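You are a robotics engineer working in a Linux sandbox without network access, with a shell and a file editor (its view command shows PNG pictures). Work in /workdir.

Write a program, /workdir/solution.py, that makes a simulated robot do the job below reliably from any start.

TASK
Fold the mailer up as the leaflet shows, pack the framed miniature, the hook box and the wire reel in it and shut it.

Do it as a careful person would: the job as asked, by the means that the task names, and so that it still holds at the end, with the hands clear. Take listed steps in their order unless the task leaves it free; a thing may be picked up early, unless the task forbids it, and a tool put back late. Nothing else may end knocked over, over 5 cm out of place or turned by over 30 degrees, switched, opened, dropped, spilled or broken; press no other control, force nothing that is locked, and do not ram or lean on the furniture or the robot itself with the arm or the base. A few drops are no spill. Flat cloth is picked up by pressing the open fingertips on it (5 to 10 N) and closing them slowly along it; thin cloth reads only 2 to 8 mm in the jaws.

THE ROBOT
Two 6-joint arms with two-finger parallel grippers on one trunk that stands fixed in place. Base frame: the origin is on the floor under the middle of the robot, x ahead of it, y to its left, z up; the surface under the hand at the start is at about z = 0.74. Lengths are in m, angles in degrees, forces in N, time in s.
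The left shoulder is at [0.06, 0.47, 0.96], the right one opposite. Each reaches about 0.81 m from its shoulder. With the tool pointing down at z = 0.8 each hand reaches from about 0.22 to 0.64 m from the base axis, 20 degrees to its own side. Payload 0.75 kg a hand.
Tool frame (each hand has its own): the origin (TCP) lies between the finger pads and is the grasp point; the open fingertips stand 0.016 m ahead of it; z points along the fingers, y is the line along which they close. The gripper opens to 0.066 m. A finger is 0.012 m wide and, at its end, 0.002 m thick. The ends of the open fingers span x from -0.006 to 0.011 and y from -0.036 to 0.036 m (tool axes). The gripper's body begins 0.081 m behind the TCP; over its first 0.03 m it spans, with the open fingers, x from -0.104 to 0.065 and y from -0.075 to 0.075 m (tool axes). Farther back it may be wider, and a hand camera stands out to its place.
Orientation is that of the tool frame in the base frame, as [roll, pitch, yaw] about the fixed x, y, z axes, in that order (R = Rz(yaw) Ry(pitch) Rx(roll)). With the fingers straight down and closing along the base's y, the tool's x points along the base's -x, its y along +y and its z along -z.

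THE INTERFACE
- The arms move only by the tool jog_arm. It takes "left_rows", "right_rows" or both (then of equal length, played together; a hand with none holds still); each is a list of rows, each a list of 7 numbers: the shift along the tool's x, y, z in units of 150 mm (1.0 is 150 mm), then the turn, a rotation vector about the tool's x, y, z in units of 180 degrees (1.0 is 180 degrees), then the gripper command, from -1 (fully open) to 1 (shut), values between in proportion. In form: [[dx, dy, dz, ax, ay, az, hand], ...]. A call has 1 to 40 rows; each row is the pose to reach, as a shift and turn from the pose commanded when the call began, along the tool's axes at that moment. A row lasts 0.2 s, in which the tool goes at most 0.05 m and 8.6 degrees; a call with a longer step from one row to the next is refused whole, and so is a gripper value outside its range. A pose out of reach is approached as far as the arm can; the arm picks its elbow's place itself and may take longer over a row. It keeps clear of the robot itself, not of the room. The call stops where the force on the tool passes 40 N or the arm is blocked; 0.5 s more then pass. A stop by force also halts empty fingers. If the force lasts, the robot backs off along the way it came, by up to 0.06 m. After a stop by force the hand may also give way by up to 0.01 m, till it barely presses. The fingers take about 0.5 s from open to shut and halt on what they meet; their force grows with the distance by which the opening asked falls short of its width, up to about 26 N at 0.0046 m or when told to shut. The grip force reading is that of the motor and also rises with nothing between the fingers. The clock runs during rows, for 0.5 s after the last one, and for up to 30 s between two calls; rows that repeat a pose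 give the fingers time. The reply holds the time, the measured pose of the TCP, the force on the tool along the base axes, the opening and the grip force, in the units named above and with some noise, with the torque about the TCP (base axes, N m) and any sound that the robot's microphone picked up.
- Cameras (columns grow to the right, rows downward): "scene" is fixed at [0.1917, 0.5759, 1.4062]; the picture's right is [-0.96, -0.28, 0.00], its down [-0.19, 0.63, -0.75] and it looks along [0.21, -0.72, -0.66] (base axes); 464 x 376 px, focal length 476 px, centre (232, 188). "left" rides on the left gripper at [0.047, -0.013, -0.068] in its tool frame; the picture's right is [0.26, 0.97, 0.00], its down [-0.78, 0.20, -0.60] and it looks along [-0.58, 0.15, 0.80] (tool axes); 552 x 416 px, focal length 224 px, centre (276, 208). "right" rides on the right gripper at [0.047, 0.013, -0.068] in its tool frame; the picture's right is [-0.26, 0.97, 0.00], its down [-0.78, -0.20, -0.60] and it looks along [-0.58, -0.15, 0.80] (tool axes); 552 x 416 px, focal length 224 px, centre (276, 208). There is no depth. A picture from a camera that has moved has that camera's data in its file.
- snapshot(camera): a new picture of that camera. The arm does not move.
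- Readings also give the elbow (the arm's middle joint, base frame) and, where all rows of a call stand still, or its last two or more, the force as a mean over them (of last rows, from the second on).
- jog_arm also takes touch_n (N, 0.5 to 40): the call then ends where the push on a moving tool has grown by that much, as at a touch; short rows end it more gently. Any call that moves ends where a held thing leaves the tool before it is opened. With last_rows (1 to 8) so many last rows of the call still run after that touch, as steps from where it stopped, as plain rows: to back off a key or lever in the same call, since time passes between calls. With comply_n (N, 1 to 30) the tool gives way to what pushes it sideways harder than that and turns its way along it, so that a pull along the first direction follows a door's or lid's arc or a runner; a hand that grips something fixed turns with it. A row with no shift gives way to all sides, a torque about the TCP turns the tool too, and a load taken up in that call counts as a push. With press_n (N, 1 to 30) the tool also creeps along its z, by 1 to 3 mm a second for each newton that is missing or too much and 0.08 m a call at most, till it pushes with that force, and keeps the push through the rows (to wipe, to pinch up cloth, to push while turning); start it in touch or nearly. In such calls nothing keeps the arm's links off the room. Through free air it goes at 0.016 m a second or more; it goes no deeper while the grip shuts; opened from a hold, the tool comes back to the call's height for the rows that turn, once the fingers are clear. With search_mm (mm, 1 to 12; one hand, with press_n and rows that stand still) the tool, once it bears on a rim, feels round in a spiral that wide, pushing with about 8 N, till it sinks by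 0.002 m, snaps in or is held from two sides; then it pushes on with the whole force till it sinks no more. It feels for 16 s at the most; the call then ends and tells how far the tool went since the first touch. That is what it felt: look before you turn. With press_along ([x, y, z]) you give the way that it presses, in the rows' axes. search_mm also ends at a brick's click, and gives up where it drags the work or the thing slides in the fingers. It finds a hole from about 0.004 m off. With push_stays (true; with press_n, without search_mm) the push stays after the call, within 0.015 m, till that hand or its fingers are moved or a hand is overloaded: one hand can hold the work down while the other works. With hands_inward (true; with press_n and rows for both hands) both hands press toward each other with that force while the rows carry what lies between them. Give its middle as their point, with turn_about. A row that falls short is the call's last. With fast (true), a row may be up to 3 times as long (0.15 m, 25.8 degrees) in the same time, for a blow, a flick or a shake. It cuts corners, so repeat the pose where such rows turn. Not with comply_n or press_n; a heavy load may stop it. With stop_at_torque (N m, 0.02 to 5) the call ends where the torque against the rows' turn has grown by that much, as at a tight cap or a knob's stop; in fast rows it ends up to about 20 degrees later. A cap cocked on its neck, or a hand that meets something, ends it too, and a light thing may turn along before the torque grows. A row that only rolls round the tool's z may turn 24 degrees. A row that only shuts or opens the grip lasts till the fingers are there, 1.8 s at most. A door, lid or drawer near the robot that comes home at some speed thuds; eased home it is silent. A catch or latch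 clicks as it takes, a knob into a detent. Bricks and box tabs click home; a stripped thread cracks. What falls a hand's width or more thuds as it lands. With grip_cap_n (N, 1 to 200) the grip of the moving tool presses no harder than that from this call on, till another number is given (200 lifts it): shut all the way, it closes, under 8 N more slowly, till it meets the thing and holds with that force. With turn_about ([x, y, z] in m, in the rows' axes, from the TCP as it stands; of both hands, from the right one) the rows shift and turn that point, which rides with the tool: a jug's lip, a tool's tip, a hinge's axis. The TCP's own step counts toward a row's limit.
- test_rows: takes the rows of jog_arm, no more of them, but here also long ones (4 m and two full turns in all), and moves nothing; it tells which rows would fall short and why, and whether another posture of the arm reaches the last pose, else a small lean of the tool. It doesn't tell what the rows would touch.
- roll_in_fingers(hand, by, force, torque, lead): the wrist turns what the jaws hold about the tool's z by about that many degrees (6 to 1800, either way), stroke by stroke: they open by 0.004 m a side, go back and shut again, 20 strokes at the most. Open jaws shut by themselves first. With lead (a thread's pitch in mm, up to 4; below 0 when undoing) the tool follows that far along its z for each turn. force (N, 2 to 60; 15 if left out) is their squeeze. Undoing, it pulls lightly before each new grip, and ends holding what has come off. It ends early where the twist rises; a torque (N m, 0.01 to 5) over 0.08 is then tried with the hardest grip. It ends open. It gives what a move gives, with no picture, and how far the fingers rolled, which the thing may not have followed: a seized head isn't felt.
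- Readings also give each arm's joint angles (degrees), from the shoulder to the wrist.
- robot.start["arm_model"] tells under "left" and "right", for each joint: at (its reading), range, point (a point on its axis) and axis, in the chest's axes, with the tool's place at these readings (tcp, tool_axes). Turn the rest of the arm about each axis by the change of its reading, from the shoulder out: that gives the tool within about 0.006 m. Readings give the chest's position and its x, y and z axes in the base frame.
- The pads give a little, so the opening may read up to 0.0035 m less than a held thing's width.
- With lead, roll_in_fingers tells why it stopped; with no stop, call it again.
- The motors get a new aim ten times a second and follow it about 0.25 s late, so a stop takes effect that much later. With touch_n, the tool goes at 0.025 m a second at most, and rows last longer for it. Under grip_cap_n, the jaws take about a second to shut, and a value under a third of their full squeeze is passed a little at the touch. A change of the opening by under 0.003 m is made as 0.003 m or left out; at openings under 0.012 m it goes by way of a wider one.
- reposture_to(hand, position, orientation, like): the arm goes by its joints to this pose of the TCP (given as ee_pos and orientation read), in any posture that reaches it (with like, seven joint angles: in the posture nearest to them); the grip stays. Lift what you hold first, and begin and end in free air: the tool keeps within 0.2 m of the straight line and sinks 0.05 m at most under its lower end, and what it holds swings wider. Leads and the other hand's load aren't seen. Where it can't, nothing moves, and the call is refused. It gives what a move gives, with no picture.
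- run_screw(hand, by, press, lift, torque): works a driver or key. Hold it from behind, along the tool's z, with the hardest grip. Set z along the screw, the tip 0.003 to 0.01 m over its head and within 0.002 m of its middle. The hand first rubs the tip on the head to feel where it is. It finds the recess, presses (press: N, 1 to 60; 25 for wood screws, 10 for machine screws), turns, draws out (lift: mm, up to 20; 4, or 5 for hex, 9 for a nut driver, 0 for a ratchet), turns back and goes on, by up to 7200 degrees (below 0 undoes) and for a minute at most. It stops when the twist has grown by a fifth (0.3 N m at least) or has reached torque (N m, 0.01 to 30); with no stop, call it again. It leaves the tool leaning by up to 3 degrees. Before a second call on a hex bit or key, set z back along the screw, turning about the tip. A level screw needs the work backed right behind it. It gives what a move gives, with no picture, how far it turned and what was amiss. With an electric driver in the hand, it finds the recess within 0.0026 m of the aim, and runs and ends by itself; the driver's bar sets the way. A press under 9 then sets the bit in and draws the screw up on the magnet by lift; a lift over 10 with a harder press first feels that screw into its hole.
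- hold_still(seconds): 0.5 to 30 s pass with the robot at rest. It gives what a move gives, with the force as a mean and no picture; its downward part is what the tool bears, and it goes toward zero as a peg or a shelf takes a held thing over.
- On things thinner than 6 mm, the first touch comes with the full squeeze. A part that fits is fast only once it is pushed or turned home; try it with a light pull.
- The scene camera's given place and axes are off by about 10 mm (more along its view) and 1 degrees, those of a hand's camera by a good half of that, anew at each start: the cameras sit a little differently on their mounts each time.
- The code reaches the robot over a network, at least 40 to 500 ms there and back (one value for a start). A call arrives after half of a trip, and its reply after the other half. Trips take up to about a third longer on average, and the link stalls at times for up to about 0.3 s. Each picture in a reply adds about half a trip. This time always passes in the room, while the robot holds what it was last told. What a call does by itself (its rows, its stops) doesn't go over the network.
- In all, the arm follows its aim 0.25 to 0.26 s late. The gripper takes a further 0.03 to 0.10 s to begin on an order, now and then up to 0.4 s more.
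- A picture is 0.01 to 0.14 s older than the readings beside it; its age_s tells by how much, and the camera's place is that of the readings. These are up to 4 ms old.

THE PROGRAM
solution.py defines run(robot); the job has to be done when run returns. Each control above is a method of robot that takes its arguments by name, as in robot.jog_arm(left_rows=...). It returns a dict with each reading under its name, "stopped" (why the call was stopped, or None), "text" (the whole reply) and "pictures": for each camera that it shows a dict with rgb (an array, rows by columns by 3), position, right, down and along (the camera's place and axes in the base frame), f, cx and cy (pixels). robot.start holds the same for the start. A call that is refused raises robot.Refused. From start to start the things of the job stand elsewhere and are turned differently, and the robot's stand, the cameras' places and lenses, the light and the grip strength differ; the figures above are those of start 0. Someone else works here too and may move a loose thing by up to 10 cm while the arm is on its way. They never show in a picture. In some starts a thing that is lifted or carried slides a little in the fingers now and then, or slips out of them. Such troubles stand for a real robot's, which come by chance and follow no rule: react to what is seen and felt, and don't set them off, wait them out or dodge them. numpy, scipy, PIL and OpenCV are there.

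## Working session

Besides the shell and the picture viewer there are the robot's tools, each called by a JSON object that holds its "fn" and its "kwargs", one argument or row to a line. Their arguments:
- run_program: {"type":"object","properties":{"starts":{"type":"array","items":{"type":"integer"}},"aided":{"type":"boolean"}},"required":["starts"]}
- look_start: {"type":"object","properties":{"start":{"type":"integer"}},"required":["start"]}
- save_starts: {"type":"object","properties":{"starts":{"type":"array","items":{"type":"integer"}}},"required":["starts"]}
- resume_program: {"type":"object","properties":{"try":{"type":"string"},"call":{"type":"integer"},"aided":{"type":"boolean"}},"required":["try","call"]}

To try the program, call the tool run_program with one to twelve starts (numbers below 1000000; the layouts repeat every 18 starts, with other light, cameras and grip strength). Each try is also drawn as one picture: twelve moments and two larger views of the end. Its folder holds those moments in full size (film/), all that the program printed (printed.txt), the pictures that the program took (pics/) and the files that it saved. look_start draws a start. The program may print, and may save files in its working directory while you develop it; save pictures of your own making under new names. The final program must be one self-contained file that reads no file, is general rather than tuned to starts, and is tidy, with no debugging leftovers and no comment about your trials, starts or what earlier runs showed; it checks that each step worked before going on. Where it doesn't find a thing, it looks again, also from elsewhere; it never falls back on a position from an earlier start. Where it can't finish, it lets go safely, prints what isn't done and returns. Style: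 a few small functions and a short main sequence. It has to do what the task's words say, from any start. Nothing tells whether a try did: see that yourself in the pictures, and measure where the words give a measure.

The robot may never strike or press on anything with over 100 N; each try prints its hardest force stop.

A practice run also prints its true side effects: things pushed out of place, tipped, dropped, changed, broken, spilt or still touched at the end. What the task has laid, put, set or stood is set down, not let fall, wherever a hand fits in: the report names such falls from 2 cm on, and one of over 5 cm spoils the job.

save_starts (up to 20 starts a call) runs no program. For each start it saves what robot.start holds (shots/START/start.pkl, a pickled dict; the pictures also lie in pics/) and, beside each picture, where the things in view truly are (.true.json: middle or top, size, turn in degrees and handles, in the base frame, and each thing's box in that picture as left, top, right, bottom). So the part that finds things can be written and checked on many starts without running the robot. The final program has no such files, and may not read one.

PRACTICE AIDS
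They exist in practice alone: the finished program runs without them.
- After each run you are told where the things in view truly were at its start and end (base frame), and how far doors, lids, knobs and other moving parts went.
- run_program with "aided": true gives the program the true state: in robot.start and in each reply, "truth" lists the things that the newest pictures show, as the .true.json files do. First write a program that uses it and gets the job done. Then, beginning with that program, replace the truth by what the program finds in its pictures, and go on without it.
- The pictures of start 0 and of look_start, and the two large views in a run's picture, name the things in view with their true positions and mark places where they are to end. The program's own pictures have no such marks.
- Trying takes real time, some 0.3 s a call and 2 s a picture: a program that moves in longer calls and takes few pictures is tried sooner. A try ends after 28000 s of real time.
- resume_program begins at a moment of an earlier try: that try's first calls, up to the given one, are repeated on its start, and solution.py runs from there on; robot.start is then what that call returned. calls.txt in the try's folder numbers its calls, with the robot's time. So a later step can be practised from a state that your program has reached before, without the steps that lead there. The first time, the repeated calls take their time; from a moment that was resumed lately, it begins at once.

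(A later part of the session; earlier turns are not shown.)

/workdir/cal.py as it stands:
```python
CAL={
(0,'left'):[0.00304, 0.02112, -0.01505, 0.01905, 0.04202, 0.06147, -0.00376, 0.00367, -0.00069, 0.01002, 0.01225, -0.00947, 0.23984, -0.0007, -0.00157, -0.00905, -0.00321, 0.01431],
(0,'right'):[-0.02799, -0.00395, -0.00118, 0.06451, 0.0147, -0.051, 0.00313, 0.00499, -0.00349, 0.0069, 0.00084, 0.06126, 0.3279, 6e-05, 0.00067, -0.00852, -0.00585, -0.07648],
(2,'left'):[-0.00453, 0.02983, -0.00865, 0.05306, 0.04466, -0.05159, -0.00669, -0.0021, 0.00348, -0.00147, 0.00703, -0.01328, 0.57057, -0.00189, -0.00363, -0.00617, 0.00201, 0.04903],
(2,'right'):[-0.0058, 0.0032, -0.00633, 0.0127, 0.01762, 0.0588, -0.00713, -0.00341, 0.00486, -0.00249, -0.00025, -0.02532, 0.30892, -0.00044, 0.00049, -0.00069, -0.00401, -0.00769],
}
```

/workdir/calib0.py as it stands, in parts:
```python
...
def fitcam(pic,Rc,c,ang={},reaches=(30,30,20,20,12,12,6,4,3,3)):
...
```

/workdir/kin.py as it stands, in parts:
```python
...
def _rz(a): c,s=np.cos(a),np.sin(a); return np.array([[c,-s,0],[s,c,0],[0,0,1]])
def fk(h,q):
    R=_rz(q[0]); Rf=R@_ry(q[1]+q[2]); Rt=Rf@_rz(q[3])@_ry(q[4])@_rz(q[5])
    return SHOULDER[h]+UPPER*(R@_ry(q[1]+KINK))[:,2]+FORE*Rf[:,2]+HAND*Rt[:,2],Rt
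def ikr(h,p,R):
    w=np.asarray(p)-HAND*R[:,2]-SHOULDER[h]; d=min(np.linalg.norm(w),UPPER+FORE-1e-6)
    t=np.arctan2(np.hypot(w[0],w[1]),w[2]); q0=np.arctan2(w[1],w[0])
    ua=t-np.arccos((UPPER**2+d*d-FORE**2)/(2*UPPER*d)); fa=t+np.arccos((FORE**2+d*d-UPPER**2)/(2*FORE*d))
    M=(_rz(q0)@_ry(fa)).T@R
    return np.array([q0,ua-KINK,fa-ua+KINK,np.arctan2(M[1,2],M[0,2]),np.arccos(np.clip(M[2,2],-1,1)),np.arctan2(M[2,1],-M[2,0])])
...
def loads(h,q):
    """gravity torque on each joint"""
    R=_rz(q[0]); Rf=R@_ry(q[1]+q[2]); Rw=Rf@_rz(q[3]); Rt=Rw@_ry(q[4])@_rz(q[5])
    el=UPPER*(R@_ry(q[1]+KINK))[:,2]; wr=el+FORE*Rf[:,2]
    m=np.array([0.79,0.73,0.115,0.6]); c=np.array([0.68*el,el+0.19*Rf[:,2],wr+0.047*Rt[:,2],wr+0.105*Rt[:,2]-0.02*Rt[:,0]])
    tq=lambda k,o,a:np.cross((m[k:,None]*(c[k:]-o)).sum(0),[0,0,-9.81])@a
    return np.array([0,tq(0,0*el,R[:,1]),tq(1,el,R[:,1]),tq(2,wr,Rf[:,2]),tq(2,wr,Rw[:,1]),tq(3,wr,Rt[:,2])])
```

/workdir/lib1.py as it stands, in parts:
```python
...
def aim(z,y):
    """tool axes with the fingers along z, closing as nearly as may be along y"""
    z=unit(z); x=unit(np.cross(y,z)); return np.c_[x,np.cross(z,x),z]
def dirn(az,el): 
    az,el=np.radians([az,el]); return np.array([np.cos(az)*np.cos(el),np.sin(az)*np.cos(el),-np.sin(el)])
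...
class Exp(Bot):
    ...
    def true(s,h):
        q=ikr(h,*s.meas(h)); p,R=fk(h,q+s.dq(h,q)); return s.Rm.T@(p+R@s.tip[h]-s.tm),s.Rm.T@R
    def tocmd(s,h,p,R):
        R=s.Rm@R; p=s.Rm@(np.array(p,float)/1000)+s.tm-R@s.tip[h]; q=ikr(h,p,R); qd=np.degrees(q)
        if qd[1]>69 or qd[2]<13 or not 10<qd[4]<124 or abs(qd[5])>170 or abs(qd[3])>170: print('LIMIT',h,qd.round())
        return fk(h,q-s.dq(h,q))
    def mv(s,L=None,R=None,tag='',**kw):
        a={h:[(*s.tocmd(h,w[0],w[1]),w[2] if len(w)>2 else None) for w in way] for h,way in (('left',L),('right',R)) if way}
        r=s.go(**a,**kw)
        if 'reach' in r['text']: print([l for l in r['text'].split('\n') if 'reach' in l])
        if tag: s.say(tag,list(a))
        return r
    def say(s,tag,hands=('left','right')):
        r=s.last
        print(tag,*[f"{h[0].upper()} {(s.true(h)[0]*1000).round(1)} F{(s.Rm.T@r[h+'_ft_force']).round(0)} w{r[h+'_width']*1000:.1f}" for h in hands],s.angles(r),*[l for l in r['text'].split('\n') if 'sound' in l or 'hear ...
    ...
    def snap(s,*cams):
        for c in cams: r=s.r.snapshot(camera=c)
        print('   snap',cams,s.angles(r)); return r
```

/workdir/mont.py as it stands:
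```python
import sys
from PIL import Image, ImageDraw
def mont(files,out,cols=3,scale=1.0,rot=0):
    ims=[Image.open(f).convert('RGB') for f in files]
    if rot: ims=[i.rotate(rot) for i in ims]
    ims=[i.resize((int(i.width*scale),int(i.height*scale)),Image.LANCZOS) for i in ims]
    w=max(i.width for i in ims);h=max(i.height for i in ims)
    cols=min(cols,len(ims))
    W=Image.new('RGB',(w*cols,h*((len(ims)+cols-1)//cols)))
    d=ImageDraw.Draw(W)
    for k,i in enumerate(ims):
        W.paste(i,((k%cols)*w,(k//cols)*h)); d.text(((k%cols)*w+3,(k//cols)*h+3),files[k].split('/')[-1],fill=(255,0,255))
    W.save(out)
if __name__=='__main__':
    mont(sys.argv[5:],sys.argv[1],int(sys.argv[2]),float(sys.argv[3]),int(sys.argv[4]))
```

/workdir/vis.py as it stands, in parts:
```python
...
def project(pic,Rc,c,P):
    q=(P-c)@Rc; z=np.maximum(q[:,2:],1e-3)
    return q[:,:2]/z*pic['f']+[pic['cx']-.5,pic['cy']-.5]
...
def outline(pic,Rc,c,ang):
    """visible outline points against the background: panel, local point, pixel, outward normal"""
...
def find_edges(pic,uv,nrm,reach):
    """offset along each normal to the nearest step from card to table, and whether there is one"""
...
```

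{"fn": "run_program", "kwargs": {
  "starts": [2],
  "aided": true
}}

```text
start 2: the program ran to its end; ended at 25 s after 23 calls; force stops 0; side effects: mailer is still touched; picture: runs/006_start2/film.png
truly, at the start (base frame, m): mailer middle [0.348, -0.009, 0.741], turned -86.0 degrees; framed miniature middle [0.528, 0.241, 0.748], turned 60.0 degrees; mailer inside top [0.352, -0.008, 0.743], turned -86.0 degrees; hook box middle [0.414, -0.351, 0.748], turned -44.0 degrees; wire reel middle [0.52, -0.318, 0.748], turned -110.0 degrees; mailer right inner wall middle [0.363, -0.212, 0.741], turned to 0.0 degrees (shut 90.0, open 0.0); mailer right wall top middle [0.36, -0.178, 0.741], turned to 0.0 degrees (shut 90.0, open 0.0); mailer right outer wall middle [0.358, -0.143, 0.741], turned to -0.0 degrees (shut 90.0, open 0.0); mailer right back ear middle [0.441, -0.126, 0.741], turned to 0.0 degrees (shut 90.0, open 0.0); mailer right front ear middle [0.273, -0.138, 0.741], turned to -0.0 degrees (shut 90.0, open 0.0); mailer left outer wall middle [0.339, 0.126, 0.741], turned to -0.0 degrees (shut 90.0, open 0.0); mailer left back ear middle [0.423, 0.121, 0.741], turned to 0.0 degrees (shut 90.0, open 0.0); mailer right lid wing middle [0.525, -0.112, 0.741], turned to 0.0 degrees (shut 90.0, open 0.0); mailer left wall top middle [0.336, 0.161, 0.741], turned to 0.0 degrees (shut 90.0, open 0.0); mailer back wall middle [0.434, -0.003, 0.741], turned to -0.0 degrees (shut 90.0, open 0.0); mailer left front ear middle [0.255, 0.109, 0.741], turned to -0.0 degrees (shut 90.0, open 0.0)
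truly, at the end (base frame, m): mailer middle [0.348, -0.008, 0.741], turned -86.0 degrees; framed miniature middle [0.528, 0.241, 0.748], turned 60.0 degrees; mailer inside top [0.352, -0.007, 0.743], turned -86.0 degrees; hook box middle [0.414, -0.351, 0.748], turned -44.0 degrees; wire reel middle [0.52, -0.318, 0.748], turned -110.0 degrees; mailer left inner wall middle [0.334, 0.196, 0.742], turned to -0.0 degrees (shut 90.0, open 0.0); mailer left wall top middle [0.337, 0.162, 0.742], turned to -0.0 degrees (shut 90.0, open 0.0); mailer right outer wall middle [0.358, -0.142, 0.741], turned to 0.0 degrees (shut 90.0, open 0.0); mailer left outer wall middle [0.339, 0.127, 0.742], turned to 0.0 degrees (shut 90.0, open 0.0); mailer right back ear middle [0.441, -0.125, 0.741], turned to 0.0 degrees (shut 90.0, open 0.0); mailer right wall top middle [0.36, -0.177, 0.741], turned to -0.0 degrees (shut 90.0, open 0.0); mailer back wall middle [0.434, -0.002, 0.741], turned to 0.0 degrees (shut 90.0, open 0.0); mailer right front ear middle [0.273, -0.137, 0.742], turned to 0.0 degrees (shut 90.0, open 0.0); mailer front wall middle [0.263, -0.014, 0.742], turned to 0.0 degrees (shut 90.0, open 0.0); mailer left back ear middle [0.424, 0.122, 0.742], turned to 0.0 degrees (shut 90.0, open 0.0); mailer left front ear middle [0.256, 0.11, 0.742], turned to -0.0 degrees (shut 90.0, open 0.0)
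truly, parts that move: mailer right inner wall turns from 90 (shut) to 0 (open) degrees: 0 at the start, 0 to 0 on the way, -0 at the end; mailer right wall top turns from 90 (shut) to 0 (open) degrees: 0 at the start, 0 to 0 on the way, -0 at the end; mailer right outer wall turns from 90 (shut) to 0 (open) degrees: -0 at the start, -0 to -0 on the way, 0 at the end; mailer right back ear turns from 90 (shut) to 0 (open) degrees: 0 at the start, 0 to 0 on the way, 0 at the end; mailer right front ear turns from 90 (shut) to 0 (open) degrees: -0 at the start, -0 to -0 on the way, 0 at the end; mailer left outer wall turns from 90 (shut) to 0 (open) degrees: -0 at the start, -0 to -0 on the way, 0 at the end; mailer left back ear turns from 90 (shut) to 0 (open) degrees: 0 at the start, 0 to 0 on the way, 0 at the end; mailer right lid wing turns from 90 (shut) to 0 (open) degrees: 0 at the start, 0 to 0 on the way, 0 at the end
up L [ -1.1 200.2 198.6] F[ 2. -5.  1.] w66.0 R [  2.8 -62.5 103.9] F[ 0. -0.  2.] w0.0  M[0, 0, 1] 0 t0
   snap ('scene',)  M[0, 0, 1] 0 t0
R20 R [  4.3 -59.2  26.4] F[2. 1. 3.] w0.0  M[0, 0, 1] 0 t0
R0 R [  3.7 -59.6   5.4] F[1. 1. 2.] w0.0  M[0, 0, 1] 0 t0
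R-6 R [  4.1 -58.5   4.1] F[-1. -1.  8.] w0.0  M[0, 1, 1] 0 t0
pre L [  1.1 250.2  65.3] F[ 1. -1.  1.] w66.0  M[0, 1, 1] 0 t0
L15 L [ -1.4 246.6  18.8] F[-2.  1.  2.] w66.0  M[0, 1, 1] 0 t0
L5 L [ -1.  246.2   8.7] F[-2.  2.  2.] w66.0  M[0, 1, 1] 0 t0
L0 L [ -0.8 246.1   3.9] F[-2.  1.  2.] w66.0  M[0, 1, 1] 0 t0
L-3 L [ -1.1 246.    0.9] F[-3.  1.  2.] w66.0  M[0, 1, 1] 0 t0
   snap ('left',)  M[0, 1, 1] 0 t0
y240 L [ -1.6 236.3   1.7] F[-2.  1.  1.] w66.0  M[0, 1, 1] 0 t0
y234 L [ -0.7 231.3   2. ] F[-2.  0.  2.] w66.0  M[0, 1, 1] 0 t0
y230 L [ -0.6 226.8   2.4] F[-2.  2.  2.] w66.0  M[0, 1, 1] 0 t0
y226 L [  0.1 223.5   2.6] F[-1.  1.  2.] w66.0  M[0, 1, 1] 0 t0
y220 L [ -0.2 216.8   2.9] F[-2.  1.  3.] w66.0  M[0, 1, 1] 0 t0
   snap ('left', 'scene')  M[0, 1, 1] 0 t0
z5 L [ -0.6 216.9   3.7] F[ 2. -0. -4.] w66.0  M[0, 1, 1] 0 t0
z10 L [  0.4 216.3   9. ] F[ 4. -1. -5.] w66.0  M[0, 1, 1] 0 t0
z20 L [  0.2 216.6  18.8] F[ 2. -1. -4.] w66.0  M[0, 1, 1] 0 t0
   snap ('left', 'scene')  M[0, 1, 1] 0 t0
```

```bash
cd /workdir; cat > e4.py <<'EOF'
def run(robot):
    b=Exp(robot,2,(0.348,-0.009,4.0))
    RH=aim(dirn(90,65),[0,1,0])
    S=aim(dirn(-90,32),Y)
    b.tip['left']=np.array([0.003,0.033,0.016])
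    b.mv(L=[((0,255,60),S,-1)],R=[((0,-60,100),RH,1),((0,-60,20),RH)],tag='up')
    b.snap('scene')
    for z in (-7,): b.mv(R=[((0,-60-max(0,3-z)*0.4,z),RH)],tag=f'R{z}')
    for z in (5,-3,-6,-9): b.mv(L=[((0,250,z),S)],tag=f'L{z}')
    b.snap('left')
    for y in (240,236,232,228,222): b.mv(L=[((0,y,-8),S)],tag=f'y{y}')
    b.snap('left','scene')
    for z in (5,10,20): b.mv(L=[((0,222,z),S)],tag=f'z{z}')
    b.snap('left','scene')
EOF
cat lib0.py kin.py model.py cal.py lib1.py e4.py > solution.py
```

```text
(no output)
```

{"fn": "run_program", "kwargs": {
  "starts": [2],
  "aided": true
}}

```text
start 2: the program ran to its end; ended at 21 s after 20 calls; force stops 0; side effects: mailer is still touched; picture: runs/007_start2/film.png
truly, at the start (base frame, m): mailer middle [0.348, -0.009, 0.741], turned -86.0 degrees; framed miniature middle [0.528, 0.241, 0.748], turned 60.0 degrees; mailer inside top [0.352, -0.008, 0.743], turned -86.0 degrees; hook box middle [0.414, -0.351, 0.748], turned -44.0 degrees; wire reel middle [0.52, -0.318, 0.748], turned -110.0 degrees; mailer right inner wall middle [0.363, -0.212, 0.741], turned to 0.0 degrees (shut 90.0, open 0.0); mailer right wall top middle [0.36, -0.178, 0.741], turned to 0.0 degrees (shut 90.0, open 0.0); mailer right outer wall middle [0.358, -0.143, 0.741], turned to -0.0 degrees (shut 90.0, open 0.0); mailer right back ear middle [0.441, -0.126, 0.741], turned to 0.0 degrees (shut 90.0, open 0.0); mailer right front ear middle [0.273, -0.138, 0.741], turned to -0.0 degrees (shut 90.0, open 0.0); mailer left outer wall middle [0.339, 0.126, 0.741], turned to -0.0 degrees (shut 90.0, open 0.0); mailer left back ear middle [0.423, 0.121, 0.741], turned to 0.0 degrees (shut 90.0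, open 0.0); mailer right lid wing middle [0.525, -0.112, 0.741], turned to 0.0 degrees (shut 90.0, open 0.0); mailer left wall top middle [0.336, 0.161, 0.741], turned to 0.0 degrees (shut 90.0, open 0.0); mailer back wall middle [0.434, -0.003, 0.741], turned to -0.0 degrees (shut 90.0, open 0.0); mailer left front ear middle [0.255, 0.109, 0.741], turned to -0.0 degrees (shut 90.0, open 0.0)
truly, at the end (base frame, m): mailer middle [0.352, -0.013, 0.741], turned -86.0 degrees; framed miniature middle [0.528, 0.241, 0.748], turned 60.0 degrees; mailer inside top [0.356, -0.013, 0.743], turned -86.0 degrees; hook box middle [0.414, -0.351, 0.748], turned -44.0 degrees; wire reel middle [0.52, -0.318, 0.748], turned -110.0 degrees; mailer left inner wall middle [0.337, 0.19, 0.742], turned to 0.7 degrees (shut 90.0, open 0.0); mailer right outer wall middle [0.362, -0.148, 0.742], turned to 0.0 degrees (shut 90.0, open 0.0); mailer left wall top middle [0.34, 0.156, 0.742], turned to 0.7 degrees (shut 90.0, open 0.0); mailer right back ear middle [0.445, -0.13, 0.742], turned to 0.0 degrees (shut 90.0, open 0.0); mailer left outer wall middle [0.342, 0.122, 0.741], turned to -0.0 degrees (shut 90.0, open 0.0); mailer back wall middle [0.438, -0.007, 0.742], turned to 0.0 degrees (shut 90.0, open 0.0); mailer right wall top middle [0.365, -0.183, 0.742], turned to -0.0 degrees (shut 90.0, open 0.0); mailer right front ear middle [0.277, -0.143, 0.742], turned to 0.0 degrees (shut 90.0, open 0.0); mailer front wall middle [0.267, -0.019, 0.742], turned to 0.1 degrees (shut 90.0, open 0.0); mailer left back ear middle [0.427, 0.116, 0.742], turned to 0.0 degrees (shut 90.0, open 0.0); mailer left front ear middle [0.259, 0.104, 0.742], turned to -0.0 degrees (shut 90.0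, open 0.0)
truly, parts that move: mailer right inner wall turns from 90 (shut) to 0 (open) degrees: 0 at the start, 0 to 0 on the way, -0 at the end; mailer right wall top turns from 90 (shut) to 0 (open) degrees: 0 at the start, 0 to 0 on the way, -0 at the end; mailer right outer wall turns from 90 (shut) to 0 (open) degrees: -0 at the start, -0 to -0 on the way, 0 at the end; mailer right back ear turns from 90 (shut) to 0 (open) degrees: 0 at the start, 0 to 0 on the way, 0 at the end; mailer right front ear turns from 90 (shut) to 0 (open) degrees: -0 at the start, -0 to -0 on the way, 0 at the end; mailer left outer wall turns from 90 (shut) to 0 (open) degrees: -0 at the start, -0 to 1.2 on the way, -0 at the end; mailer left back ear turns from 90 (shut) to 0 (open) degrees: 0 at the start, 0 to 0 on the way, 0 at the end; mailer right lid wing turns from 90 (shut) to 0 (open) degrees: 0 at the start, 0 to 0 on the way, 0 at the end
up L [  1.8 250.8  65.3] F[-0. -1.  3.] w66.0 R [  6.  -59.8  26.4] F[1. 1. 2.] w0.0  M[0, 0, 1] 0 t0
   snap ('scene',)  M[0, 0, 1] 0 t0
R-7 R [  5.  -59.6   4.1] F[-3. -3. 10.] w0.0  M[1, 1, 1] 0 t0
L5 L [ -0.4 247.4   8.8] F[-1.  1.  3.] w66.0  M[1, 2, 1] 0 t0
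L-3 L [  0.2 246.9   0.1] F[0. 1. 3.] w66.0  M[1, 2, 1] 0 t0
L-6 L [  0.1 246.6  -2.4] F[-1.  1.  4.] w66.0  M[1, 2, 1] 0 t0
L-9 L [  0.3 246.5  -2.7] F[-4.  7. 11.] w65.3  M[1, 2, 1] 0 t0
   snap ('left',)  M[1, 2, 1] 0 t0
y240 L [  2.9 244.   -2.7] F[-6. 13. 15.] w65.1  M[1, 2, 1] 0 t0
y236 L [  5.2 239.9  -2.6] F[-4. 12. 11.] w65.3  M[1, 2, 1] 0 t0
y232 L [  8.8 238.5  -2.4] F[-3. 12.  9.] w65.5  M[1, 1, 1] 0 t0
y228 L [ 10.7 236.5  -2.5] F[-3. 14. 11.] w65.5  M[3, -1, 1] 0 t0
y222 L [ 11.9 234.4  -2.4] F[-3. 25. 21.] w65.3  M[4, -2, 1] 0 t0
   snap ('left', 'scene')  M[4, -4, 1] 0 t0
z5 L [ 10.  232.6   1. ] F[ 3. 11. -4.] w66.0 outerL=1 M[4, -4, 1] 0 t0
z10 L [  9.2 232.1   5.2] F[ 3. 11. -3.] w66.0 topL=3 innerL=4 M[4, -4, 1] 0 t0
z20 L [  0.5 218.5  19.1] F[ 2. -2. -4.] w66.0 topL=1 innerL=1 M[4, -4, 1] 0 t0
   snap ('left', 'scene') topL=1 innerL=1 M[4, -4, 1] 0 t0
```

```bash
cd /workdir; P=runs/007_start2; ls $P/pics/*.png | tail -n 6; python3 mont.py v/a.png 3 1 0 $(ls $P/pics/*.png | tail -n 5) $P/film/09*
```

```text
runs/007_start2/pics/002_scene.png
runs/007_start2/pics/009_left.png
runs/007_start2/pics/016_left.png
runs/007_start2/pics/017_scene.png
runs/007_start2/pics/021_left.png
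runs/007_start2/pics/022_scene.png
```

View /workdir/v/a.png

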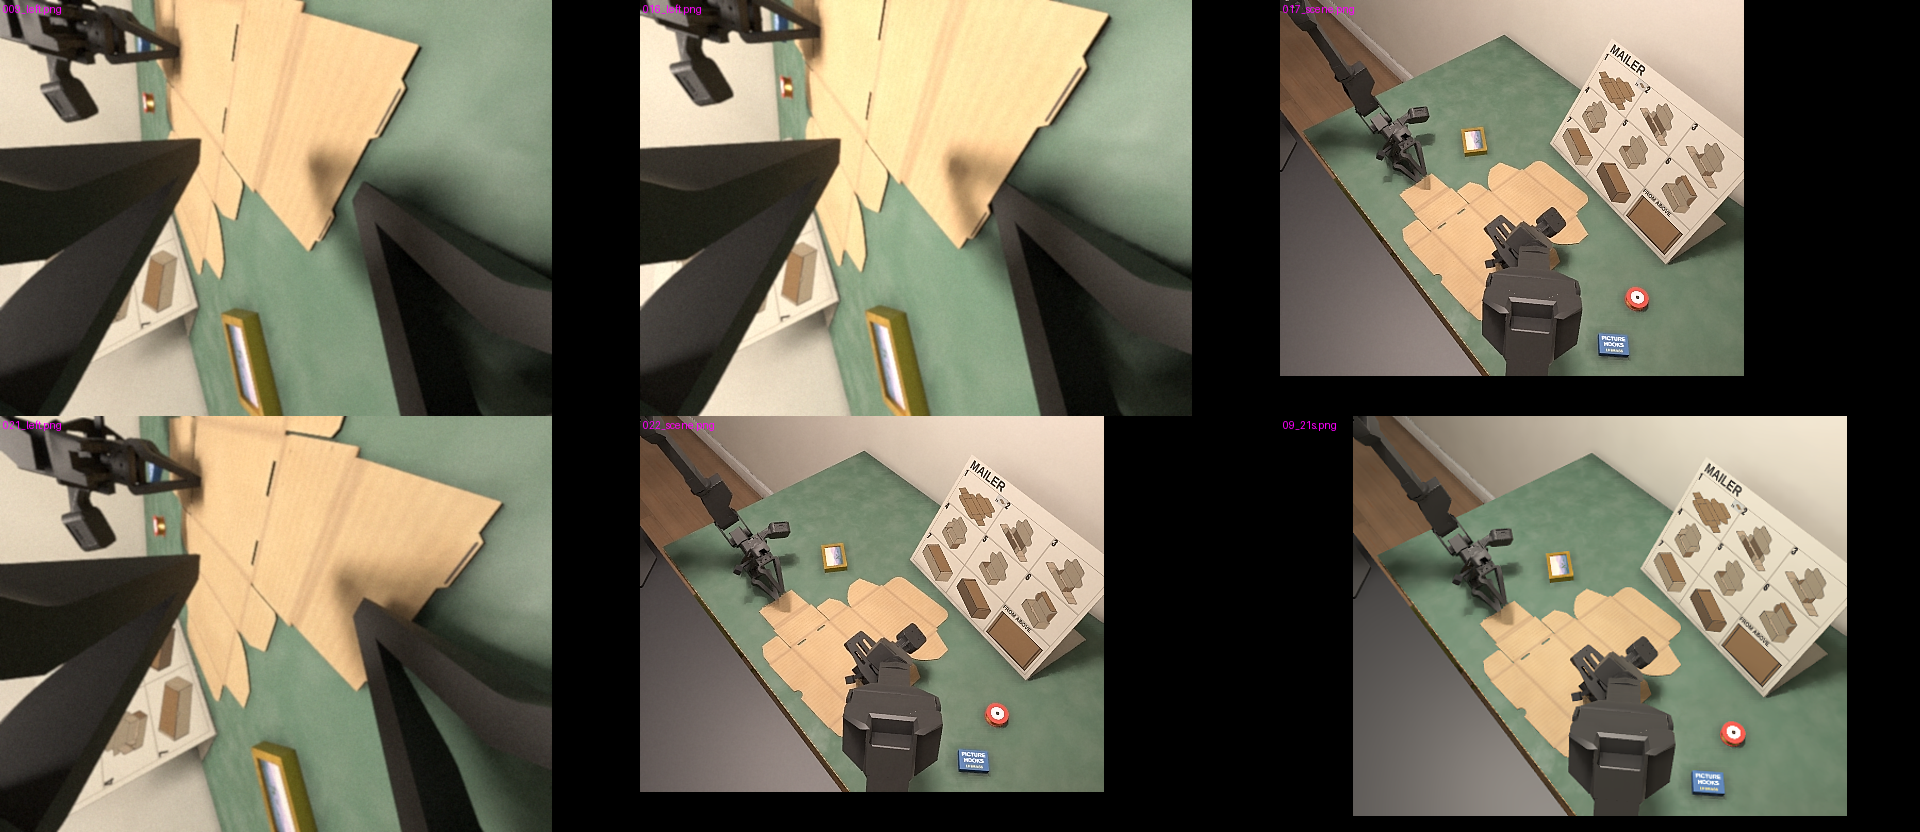

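```bash
cd /workdir; cat > tips.py <<'EOF'
def tip_corners(img):
    """the four corners of the open fingertips in a hand camera's picture (left finger first, upper corner first)"""
    g=cv2.GaussianBlur(img.astype('f4').mean(2),(0,0),0.7)
    dark=(g<0.5*(np.percentile(g[100:300],10)+np.percentile(g[100:300],60))).astype('u1')
    lab=cv2.connectedComponents(cv2.morphologyEx(dark,cv2.MORPH_OPEN,np.ones((3,3))))[1]
    out=[]
    for s in (1,-1):
        cols=slice(0,120) if s>0 else slice(-120,None)
        k=np.bincount(lab[200:380,cols].ravel())[1:].argmax()+1
        c=max(cv2.findContours((lab==k).astype('u1'),cv2.RETR_EXTERNAL,cv2.CHAIN_APPROX_NONE)[0],key=len)[:,0].astype(float)
        if s<0: c=c[::-1]
        i=np.argmax(s*c[:,0]*0.6-c[:,1]*0.8); c=np.roll(c,70-i,0)[:140]
        a,b=c[70],c[20]; d=c[20:70]-a; j=20+np.argmax(abs(d[:,0]*(b-a)[1]-d[:,1]*(b-a)[0]))
        lines=[]
        for seg in (c[75:115],c[j+3:67],c[max(0,j-40):j-3]):
            t=unit(seg[-1]-seg[0]); n=np.array([-t[1],t[0]]); w=np.arange(-4,4.1,0.25)
            q=(seg[:,None]+w[None,:,None]*n).astype('f4'); pr=cv2.remap(g,q[...,0],q[...,1],cv2.INTER_LINEAR)
            dd=abs(np.diff(pr,axis=1)); dd=np.maximum(dd-0.3*dd.max(1,keepdims=True),0)
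            p=seg+((dd@(w[1:]-0.125))/dd.sum(1))[:,None]*n
            vx,vy,x0,y0=cv2.fitLine(p.astype('f4'),cv2.DIST_HUBER,0,.01,.01).ravel(); lines.append(np.cross([x0,y0,1],[x0+vx,y0+vy,1]))
        for l in (lines[0],lines[2]): p=np.cross(l,lines[1]); out.append(p[:2]/p[2])
    return np.array(out)
def unit(v): v=np.array(v,float); return v/np.linalg.norm(v)
EOF
cat > /tmp/r.py <<'EOF'
exec(open('/workdir/calib0.py').read().split("if __name__")[0]); exec(open('/workdir/tips.py').read())
res=pickle.load(open('cal.pkl','rb')); D=[]
for run in ('004_start0','004_start2'):
    out=pickle.load(open(f'runs/{run}/fit.pkl','rb'))[0]
    for h in ('left','right'):
        x,Rtc,ptc,pic=res[run,h,1]
        img=np.mean([o[1]['rgb'] for o in out if o[0]==h],0)
        C=tip_corners(img); print(C.round(1).tolist())
        Rc=Rot.from_rotvec(x[9:12]).as_matrix()@Rtc; c=ptc+x[6:9]
        D.append((pic,Rc,c,C))
def pts(g): return np.array([[g[0],-g[2],g[3]],[g[1],-g[2],g[3]],[g[0],g[2],g[3]],[g[1],g[2],g[3]]])
def f(x):
    return np.concatenate([(project(pic,Rc,c,pts(x[:4])@_rz(x[4+i]).T)-C).ravel() for i,(pic,Rc,c,C) in enumerate(D)]+[[(x[2]-0.033)*w]])
for w in (1e5,1):
    s=least_squares(f,[.008,-.002,.033,.016,0,0,0,0]); print(s.x[:4]*1000,np.degrees(s.x[4:]),'\n',s.fun[:-1].reshape(4,-1).round(1))
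# mean over starts with nominal mounts
for h in ('left','right'):
    x,Rtc,ptc,pic=res['004_start0',h,1]; A=[]
    for i in range(18):
        try: A.append(tip_corners(pickle.load(open(f'shots/{i}/start.pkl','rb'))['pictures'][h]['rgb']))
        except Exception as e: pass
    A=np.array(A); print(len(A),np.median(A,0).ravel(),'\n',A.std(0).ravel())
    s=least_squares(lambda g:(project(pic,Rtc,ptc,pts([g[0],g[1],.033,g[2]]))-np.median(A,0)).ravel(),[.008,-.002,.016]); print(s.x*1000,s.fun)
EOF
python3 /tmp/r.py
```

```text
[[189.6, 136.7], [188.5, 161.8], [350.2, 179.1], [339.7, 198.6]]
[[200.4, 186.7], [209.9, 204.1], [348.1, 150.0], [349.4, 172.1]]
[[199.8, 137.2], [198.3, 162.3], [363.8, 180.7], [352.6, 200.0]]
[[190.8, 170.6], [201.8, 191.8], [361.5, 127.9], [361.8, 154.6]]
[ 8.0512 -2.2289 33.0024 16.8687] [-0.023   2.7667  0.2336 -1.2191] 
 [[ 2.4 -1.2  2.2 -1.9  0.4 -2.1  0.6 -2.1]
 [ 0.9  2.7  1.1  2.6 -1.7  3.3 -1.   2.6]
 [ 3.4 -1.6  2.6 -1.3  2.8 -1.7  2.2 -1. ]
 [-0.5  1.7  0.   1.6 -0.1  1.4  0.5  1.3]]
[ 6.2558 -4.5383 34.7986 21.0553] [-0.0959  2.9381  0.127  -1.0773] 
 [[ 0.8 -1.3  0.7 -2.1 -0.2 -2.2  0.  -2.2]
 [ 1.5  1.8  1.7  1.8  0.6  2.4  1.1  1.8]
 [ 1.  -1.8  0.4 -1.5  1.3 -2.   0.8 -1.3]
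 [ 0.6  1.5  1.   1.4  1.6  1.5  2.   1.4]]
18 [196.5686 137.8035 194.8805 161.9762 360.04   178.0543 347.6949 199.3589] 
 [ 13.5277  12.3506  12.5659  10.4861 193.4191  63.5635   9.5901   8.645 ]
[11.9357  1.377  14.3471] [ 1.8994  0.2585  2.0831  1.4817  0.7828  0.2538  1.7591 -0.6999]
18 [204.4562 177.6736 214.3008 198.406  354.4858 146.3145 355.7253 168.8213] 
 [18.7324 26.9541 12.7651 28.5087 11.4559 13.0618 11.1112 10.8678]
[ 6.6925 -4.4103 22.2599] [-2.7967  3.3744 -2.4502  1.8784 -6.5218 -1.0475 -5.9927 -0.0271]
```

```bash
cd /workdir; cat > calib3.py <<'EOF'
exec(open('/workdir/calib0.py').read().split("if __name__")[0]); exec(open('/workdir/tips.py').read())
import json
from PIL import Image
TIPS=np.array([[8,-33,16],[-2.2,-33,16],[8,33,16],[-2.2,33,16]])/1000
def loadpic(f):
    p={k:np.array(v) if isinstance(v,list) else v for k,v in json.load(open(f[:-4]+'.json')).items()}; p['rgb']=np.array(Image.open(f).convert('RGB')); return p
def campose(h,x,o):
    q,tau,Rtc,ptc=o
    dq=x[:6].copy(); dq[1:]+=x[13:18]*tau[1:]
    p,R=fk(h,q+dq)
    return R@Rot.from_rotvec(x[9:12]).as_matrix()@Rtc,p+R@(ptc+x[6:9])
def obs(h,pic,Rtc,ptc):
    Rt=Rot.from_matrix(np.c_[pic['right'],pic['down'],pic['along']]).as_matrix()@Rtc.T; q=ikr(h,pic['position']-Rt@ptc,Rt); return (q,loads(h,q),Rtc,ptc)
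if __name__=='__main__':
  res=pickle.load(open('cal.pkl','rb')); s_='CAL={\n'
  for run in sys.argv[1:]:
    out,AM,Rm,tm=pickle.load(open(f'runs/{run}/fit.pkl','rb'))
    for h in ('left','right'):
        D=[o for o in out if o[0]==h]; x,Rtc,ptc,pic=res[run,h,1]; x=np.r_[x[:18],0,0,0]
        C=tip_corners(np.mean([o[1]['rgb'] for o in D],0))
        O=[obs(h,d[1],Rtc,ptc) for d in D]
        for reach in (5,3,3):
            E=[]
            for d,o in zip(D,O):
                Rc,c=campose(h,x,o)
                nm,loc,P,uv,nrm=outline(d[1],Rm.T@Rc,Rm.T@(c-tm),{}); dd,ok=find_edges(d[1],uv,nrm,reach)
                E.append((P[ok]@Rm.T+tm,(uv+dd[:,None]*nrm)[ok],nrm[ok]))
            def f(x):
                r=[np.sum((project(d[1],*campose(h,x,o),P+x[18:21])-tg)*nr,1)+x[12] for d,o,(P,tg,nr) in zip(D,O,E)]
                t=(project(pic,Rot.from_rotvec(x[9:12]).as_matrix()@Rtc,ptc+x[6:9],TIPS)-C).ravel()
                return np.concatenate(r+[x[13:18]*100,x[18:]*3000,np.tile(t,20)])
            s=least_squares(f,x,loss='soft_l1',f_scale=1,x_scale=0.01,max_nfev=8); x=s.x
        print(run,h,'rms %.2f'%np.sqrt(np.mean(s.fun**2)),'off',np.degrees(x[:6]).round(1),'cam',(x[6:9]*1e3).round(1),np.degrees(x[9:12]).round(1),x[12].round(2),np.degrees(x[13:18]).round(2),x[18:]*1000,s.fun[-8:].round(1))
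        res[run,h,3]=(x,Rtc,ptc,pic); s_+=f'({int(run.split("start")[1])},{h!r}):{np.round(x[:18],5).tolist()},\n'
  pickle.dump(res,open('cal.pkl','wb')); open('cal.py','w').write(s_+'}\n')
  for f,dy in (('009',0.002),('016',-.004),('021',-.004)):
    pic=loadpic(f'runs/007_start2/pics/{f}_left.png')
    for m in (1,3):
      x,Rtc,ptc,_=res['004_start2','left',m]; Rc,c=campose('left',x,obs('left',pic,Rtc,ptc)); Rc=Rm.T@Rc; c=Rm.T@(c-tm)
      R2,c2,q,_=fitcam(pic,Rc,c,{},(15,10,6,4,3))
      tipc=(Rot.from_rotvec(x[9:12]).as_matrix()@Rtc).T@(np.array([.003,.033,.016])-ptc-x[6:9])
      print(f,m,q,'pred',(c+Rc@tipc)*1000+[0,0,1.5],'seen',(c2+R2@tipc)*1000+[0,0,1.5])
EOF
python3 calib3.py 004_start0 004_start2
```

```text
004_start0 left rms 0.69 off [ 0.1  1.  -0.   1.1  2.3  3.6] cam [-3.3  3.9 -0.1] [ 0.6  0.6 -0.6] 0.1 [-0.01 -0.29 -0.46 -0.14 -0.05] [-0.9704  0.1178 -1.0921] [ 0.4  0.4  0.2 -0.4  0.1  0.1  0.2 -0. ]
004_start0 right rms 0.69 off [-1.3 -0.8 -0.3  3.7  1.2  0.4] cam [ 2.2  1.5 -4.3] [0.2 0.3 0.4] 0.45 [ 0.06  0.02 -0.6   0.08 -0.62] [-0.1148  2.4166  2.7656] [ 0.1  0.1  0.2  0.2 -0.6  0.5 -0.1  0.1]
004_start2 left rms 0.68 off [-0.3  0.7 -0.1  3.   2.3 -2.7] cam [-5.6 -1.2  3.1] [-0.   0.2 -1. ] 0.37 [-0.06  0.01  0.1   0.04 -0.36] [-1.9775  2.2648  0.0859] [ 0.5  0.2 -0.1  0.1  0.1 -0.1 -0.3  0.2]
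004_start2 right rms 0.60 off [-0.3  0.2 -0.4  0.7  1.   2.4] cam [-7.8 -2.8  3.3] [-0.2  0.1 -0.4] 0.33 [-0.03  0.01 -0.34 -0.42  0.02] [-0.1326  0.2027  1.4263] [-0.3  0.2  0.1  0.  -0.3  0.3  0.2 -0. ]
009 1 (243, 152, np.float64(0.3245573689986513), np.float64(-0.16368444274789212)) pred [ -0.0174 246.7917  -3.3306] seen [  1.7651 242.0332   0.1478]
009 3 (243, 152, np.float64(0.32310779914922205), np.float64(-0.1641936273740463)) pred [ -0.9129 247.9288  -1.0467] seen [  2.6413 241.0891   0.6348]
016 1 (233, 128, np.float64(0.3581163823176909), np.float64(0.06952051660694009)) pred [ 11.7216 233.6875  -3.0288] seen [  5.2605 237.4382   4.0323]
016 3 (227, 130, np.float64(0.34132008372657835), np.float64(-0.1528103348424674)) pred [ 10.6019 235.0124  -0.7846] seen [ 10.3965 231.3297   0.178 ]
021 1 (253, 156, np.float64(0.3753450292867858), np.float64(-0.3277434916074605)) pred [ -0.0755 218.8079  19.0184] seen [ -1.5564 217.8469  20.6878]
021 3 (254, 146, np.float64(0.2999823866260058), np.float64(0.047385774863799975)) pred [ -1.6306 220.4303  20.9853] seen [ -0.5751 219.7825  21.3202]
```

```bash
cd /workdir; sed -i 's/np.round(x\[:18\],5)/np.round(x,5)/' calib3.py; python3 calib3.py 004_start0 004_start2 >/dev/null; python3 - <<'EOF'
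s=open('lib1.py').read()
s=s.replace("return s.Rm.T@(p+R@s.tip[h]-s.tm)","return s.Rm.T@(p+R@s.tip[h]-s.tm-s.cal[h][18:21])").replace("/1000)+s.tm-R@s.tip[h]","/1000)+s.tm+s.cal[h][18:21]-R@s.tip[h]")
s+='''    def at(s,h): return s.true(h)[0]*1000
    def mv1(s,h,way,**kw): return s.mv(**{h[0].upper():way},**kw)
    def fine(s,h,p,R,n=2,tag=''):
        """returns the command offset that puts the tip there"""
        p=np.array(p,float); off=np.zeros(3)
        for i in range(n+1):
            s.mv1(h,[(p+off,R)]); e=p-s.at(h)
            if np.linalg.norm(e)<1 or i==n: break
            off+=e
        if tag: s.say(tag+str(off.round(1)),[h])
        return off
    def M(s):
        m=[t for t in s.last['truth'] if t['name']=='mailer']
        return (s.Rm.T@(m[0]['centre']-s.tm)*1000)*[1,1,0] if m else np.zeros(3)
'''
open('lib1.py','w').write(s)
EOF
cat > e4.py <<'EOF'
def run(robot):
    b=Exp(robot,2,(0.348,-0.009,4.0))
    RH=aim(dirn(90,65),[0,1,0])
    S=aim(dirn(-90,65),Y)
    b.tip['left']=np.array([0.003,0.033,0.016])
    b.mv(L=[((-80,160,40),S,-1)],R=[((0,-60,100),RH,1),((0,-60,20),RH)],tag='up')
    b.snap('scene')
    b.mv(R=[((0,-64,-9),RH)],tag='R')
    m=b.M()
    def arc(a,r): return np.array([-80,100+r*np.cos(np.radians(a)),1.5+r*np.sin(np.radians(a))])+m
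    off=b.fine('left',m+(-80,152,4),S,tag='pre')
    for z in (0,-1.5): b.mv(L=[(m+off+(-80,152,z),S)],tag=f'L{z}')
    for y in (148,144,141): b.mv(L=[(m+off+(-80,y,-1),S)],tag=f'y{y}')
    b.snap('left','scene')
    off[2]=0
    for a in (5,10,20,30,45,60): b.mv(L=[(arc(a,42)+off,S)],tag=f'a{a}')
    b.snap('left','scene')
    b.mv(L=[(arc(55,65)+off,S)],tag=f'rel')
    b.last=robot.hold_still(seconds=3); b.say('wait',[])
EOF
cat lib0.py kin.py model.py cal.py lib1.py e4.py > solution.py
```

```text
(no output)
```

{"fn": "run_program", "kwargs": {
  "starts": [2],
  "aided": true
}}

```text
start 2: the program ran to its end; ended at 28 s after 23 calls; force stops 0; side effects: mailer is still touched; picture: runs/008_start2/film.png
truly, at the start (base frame, m): mailer middle [0.348, -0.009, 0.741], turned -86.0 degrees; framed miniature middle [0.528, 0.241, 0.748], turned 60.0 degrees; mailer inside top [0.352, -0.008, 0.743], turned -86.0 degrees; hook box middle [0.414, -0.351, 0.748], turned -44.0 degrees; wire reel middle [0.52, -0.318, 0.748], turned -110.0 degrees; mailer right inner wall middle [0.363, -0.212, 0.741], turned to 0.0 degrees (shut 90.0, open 0.0); mailer right wall top middle [0.36, -0.178, 0.741], turned to 0.0 degrees (shut 90.0, open 0.0); mailer right outer wall middle [0.358, -0.143, 0.741], turned to -0.0 degrees (shut 90.0, open 0.0); mailer right back ear middle [0.441, -0.126, 0.741], turned to 0.0 degrees (shut 90.0, open 0.0); mailer right front ear middle [0.273, -0.138, 0.741], turned to -0.0 degrees (shut 90.0, open 0.0); mailer left outer wall middle [0.339, 0.126, 0.741], turned to -0.0 degrees (shut 90.0, open 0.0); mailer left back ear middle [0.423, 0.121, 0.741], turned to 0.0 degrees (shut 90.0, open 0.0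); mailer right lid wing middle [0.525, -0.112, 0.741], turned to 0.0 degrees (shut 90.0, open 0.0); mailer left wall top middle [0.336, 0.161, 0.741], turned to 0.0 degrees (shut 90.0, open 0.0); mailer back wall middle [0.434, -0.003, 0.741], turned to -0.0 degrees (shut 90.0, open 0.0); mailer left front ear middle [0.255, 0.109, 0.741], turned to -0.0 degrees (shut 90.0, open 0.0)
truly, at the end (base frame, m): mailer middle [0.351, -0.009, 0.741], turned -86.0 degrees; framed miniature middle [0.528, 0.241, 0.748], turned 60.0 degrees; mailer inside top [0.355, -0.008, 0.743], turned -86.0 degrees; hook box middle [0.414, -0.351, 0.748], turned -44.0 degrees; wire reel middle [0.52, -0.318, 0.748], turned -110.0 degrees; mailer right outer wall middle [0.361, -0.143, 0.741], turned to 0.0 degrees (shut 90.0, open 0.0); mailer left front ear middle [0.258, 0.108, 0.742], turned to -0.0 degrees (shut 90.0, open 0.0); mailer right back ear middle [0.444, -0.126, 0.742], turned to 0.0 degrees (shut 90.0, open 0.0); mailer right wall top middle [0.364, -0.178, 0.742], turned to -0.0 degrees (shut 90.0, open 0.0); mailer back wall middle [0.437, -0.002, 0.741], turned to 0.0 degrees (shut 90.0, open 0.0); mailer right front ear middle [0.277, -0.138, 0.742], turned to 0.0 degrees (shut 90.0, open 0.0); mailer left outer wall middle [0.341, 0.126, 0.741], turned to 0.0 degrees (shut 90.0, open 0.0); mailer front wall middle [0.266, -0.015, 0.742], turned to 0.0 degrees (shut 90.0, open 0.0); mailer left wall top middle [0.338, 0.161, 0.742], turned to -0.0 degrees (shut 90.0, open 0.0); mailer right inner wall middle [0.367, -0.212, 0.742], turned to -0.0 degrees (shut 90.0, open 0.0); mailer left inner wall middle [0.336, 0.195, 0.742], turned to -0.0 degrees (shut 90.0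, open 0.0)
truly, parts that move: mailer right inner wall turns from 90 (shut) to 0 (open) degrees: 0 at the start, 0 to 0 on the way, -0 at the end; mailer right wall top turns from 90 (shut) to 0 (open) degrees: 0 at the start, 0 to 0 on the way, -0 at the end; mailer right outer wall turns from 90 (shut) to 0 (open) degrees: -0 at the start, -0 to -0 on the way, 0 at the end; mailer right back ear turns from 90 (shut) to 0 (open) degrees: 0 at the start, 0 to 0 on the way, 0 at the end; mailer right front ear turns from 90 (shut) to 0 (open) degrees: -0 at the start, -0 to -0 on the way, 0 at the end; mailer left outer wall turns from 90 (shut) to 0 (open) degrees: -0 at the start, -0 to -0 on the way, 0 at the end; mailer left back ear turns from 90 (shut) to 0 (open) degrees: 0 at the start, 0 to 0 on the way, 0 at the end; mailer right lid wing turns from 90 (shut) to 0 (open) degrees: 0 at the start, 0 to 0 on the way, 0 at the end
up L [-79.5 155.   46.2] F[-1. -2.  3.] w66.0 R [  5.8 -59.6  25.8] F[1. 0. 2.] w0.0  M[0, 0, 1] 0 t0
   snap ('scene',)  M[0, 0, 1] 0 t0
R R [  5.4 -58.9   2.6] F[-1. -2. 10.] w0.0  M[1, 2, 1] 0 t0
pre[-1.4  0.  -3.6] L [-78.6 151.9   4.1] F[-1.  1.  2.] w66.0  M[1, 2, 1] 0 t0
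L0 L [-78.3 150.9   2.1] F[-2.  5.  7.] w66.0  M[1, 2, 1] 0 t0
L-1.5 L [-78.3 150.6   2. ] F[-3.  9. 13.] w66.0  M[1, 2, 1] 0 t0
y148 L [-78.2 150.7   1.9] F[-4. 10. 12.] w66.0  M[1, 2, 1] 0 t0
y144 L [-77.9 150.2   1.8] F[-5. 16. 17.] w66.0  M[2, 2, 1] 0 t0
y141 L [-77.5 148.7   1.8] F[-6. 18. 20.] w66.0  M[3, 1, 1] 0 t0
   snap ('left', 'scene')  M[3, 0, 1] 0 t0
a5 L [-78.1 147.1   2.7] F[0. 3. 1.] w66.0  M[3, 0, 1] 0 t0
a10 L [-80.4 146.3   4.9] F[ 1. -0. -4.] w66.0  M[3, 0, 1] 0 t0
a20 L [-80.5 145.8  11.1] F[-0.  1. -3.] w66.0  M[3, 0, 1] 0 t0
a30 L [-80.6 142.3  18. ] F[ 0. -1. -2.] w66.0  M[3, 0, 1] 0 t0
a45 L [-79.8 136.7  25.9] F[ 0.  0. -3.] w66.0  M[3, 0, 1] 0 t0
a60 L [-80.5 127.7  32.5] F[ 0. -1. -3.] w66.0  M[3, 0, 1] 0 t0
   snap ('left', 'scene')  M[3, 0, 1] 0 t0
rel L [-80.9 136.1  52. ] F[ 1. -5. -2.] w66.0  M[3, 0, 1] 0 t0
wait  M[3, 0, 1] 0 t0
```

```bash
cd /workdir; cat > e4.py <<'EOF'
def run(robot):
    b=Exp(robot,2,(0.348,-0.009,4.0))
    b.tip['left']=np.array([0.003,0.033,0.016]); b.tip['right']=np.array([0.003,-0.033,0.016])
    b.snap('scene')
    H=(('left',1),('right',-1))
    for x,y0,L,els,pre in ((-80,100,48,(65,50),10),(80,100,48,(75,35),10),(180,92,54,(60,60),7)):
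        S={h:aim(dirn(-90*s,e),Y) for (h,s),e in zip(H,els)}
        m=b.M(); off={h:np.zeros(3) for h,s in H}
        def go(r,a,dz=0,tag=''):
            P={h:m+np.array([x,s*(y0+r*np.cos(np.radians(a))),r*np.sin(np.radians(a))+dz]) for h,s in H}
            b.mv(L=[(P['left']+off['left'],S['left'],-1)],R=[(P['right']+off['right'],S['right'],-1)],tag=tag); return P
        go(L+10,0,70); P=go(L+5,0,7)
        for h,s in H: off[h]+=P[h]-b.at(h)
        go(L+5,0,-2,'down')
        for h,s in H: off[h][:2]=0
        go(L-pre,0,-1,'push')
        for a,dz in ((0,2),(0,5),(10,5),(20,5),(40,4),(60,3)): go(L-pre,a,dz,f'a{a},{dz}')
        b.snap('scene')
        go(L+20,40,0,'rel')
        go(L+20,40,40)
    b.snap('scene')
EOF
cat lib0.py kin.py model.py cal.py lib1.py e4.py > solution.py
```

```text
(no output)
```

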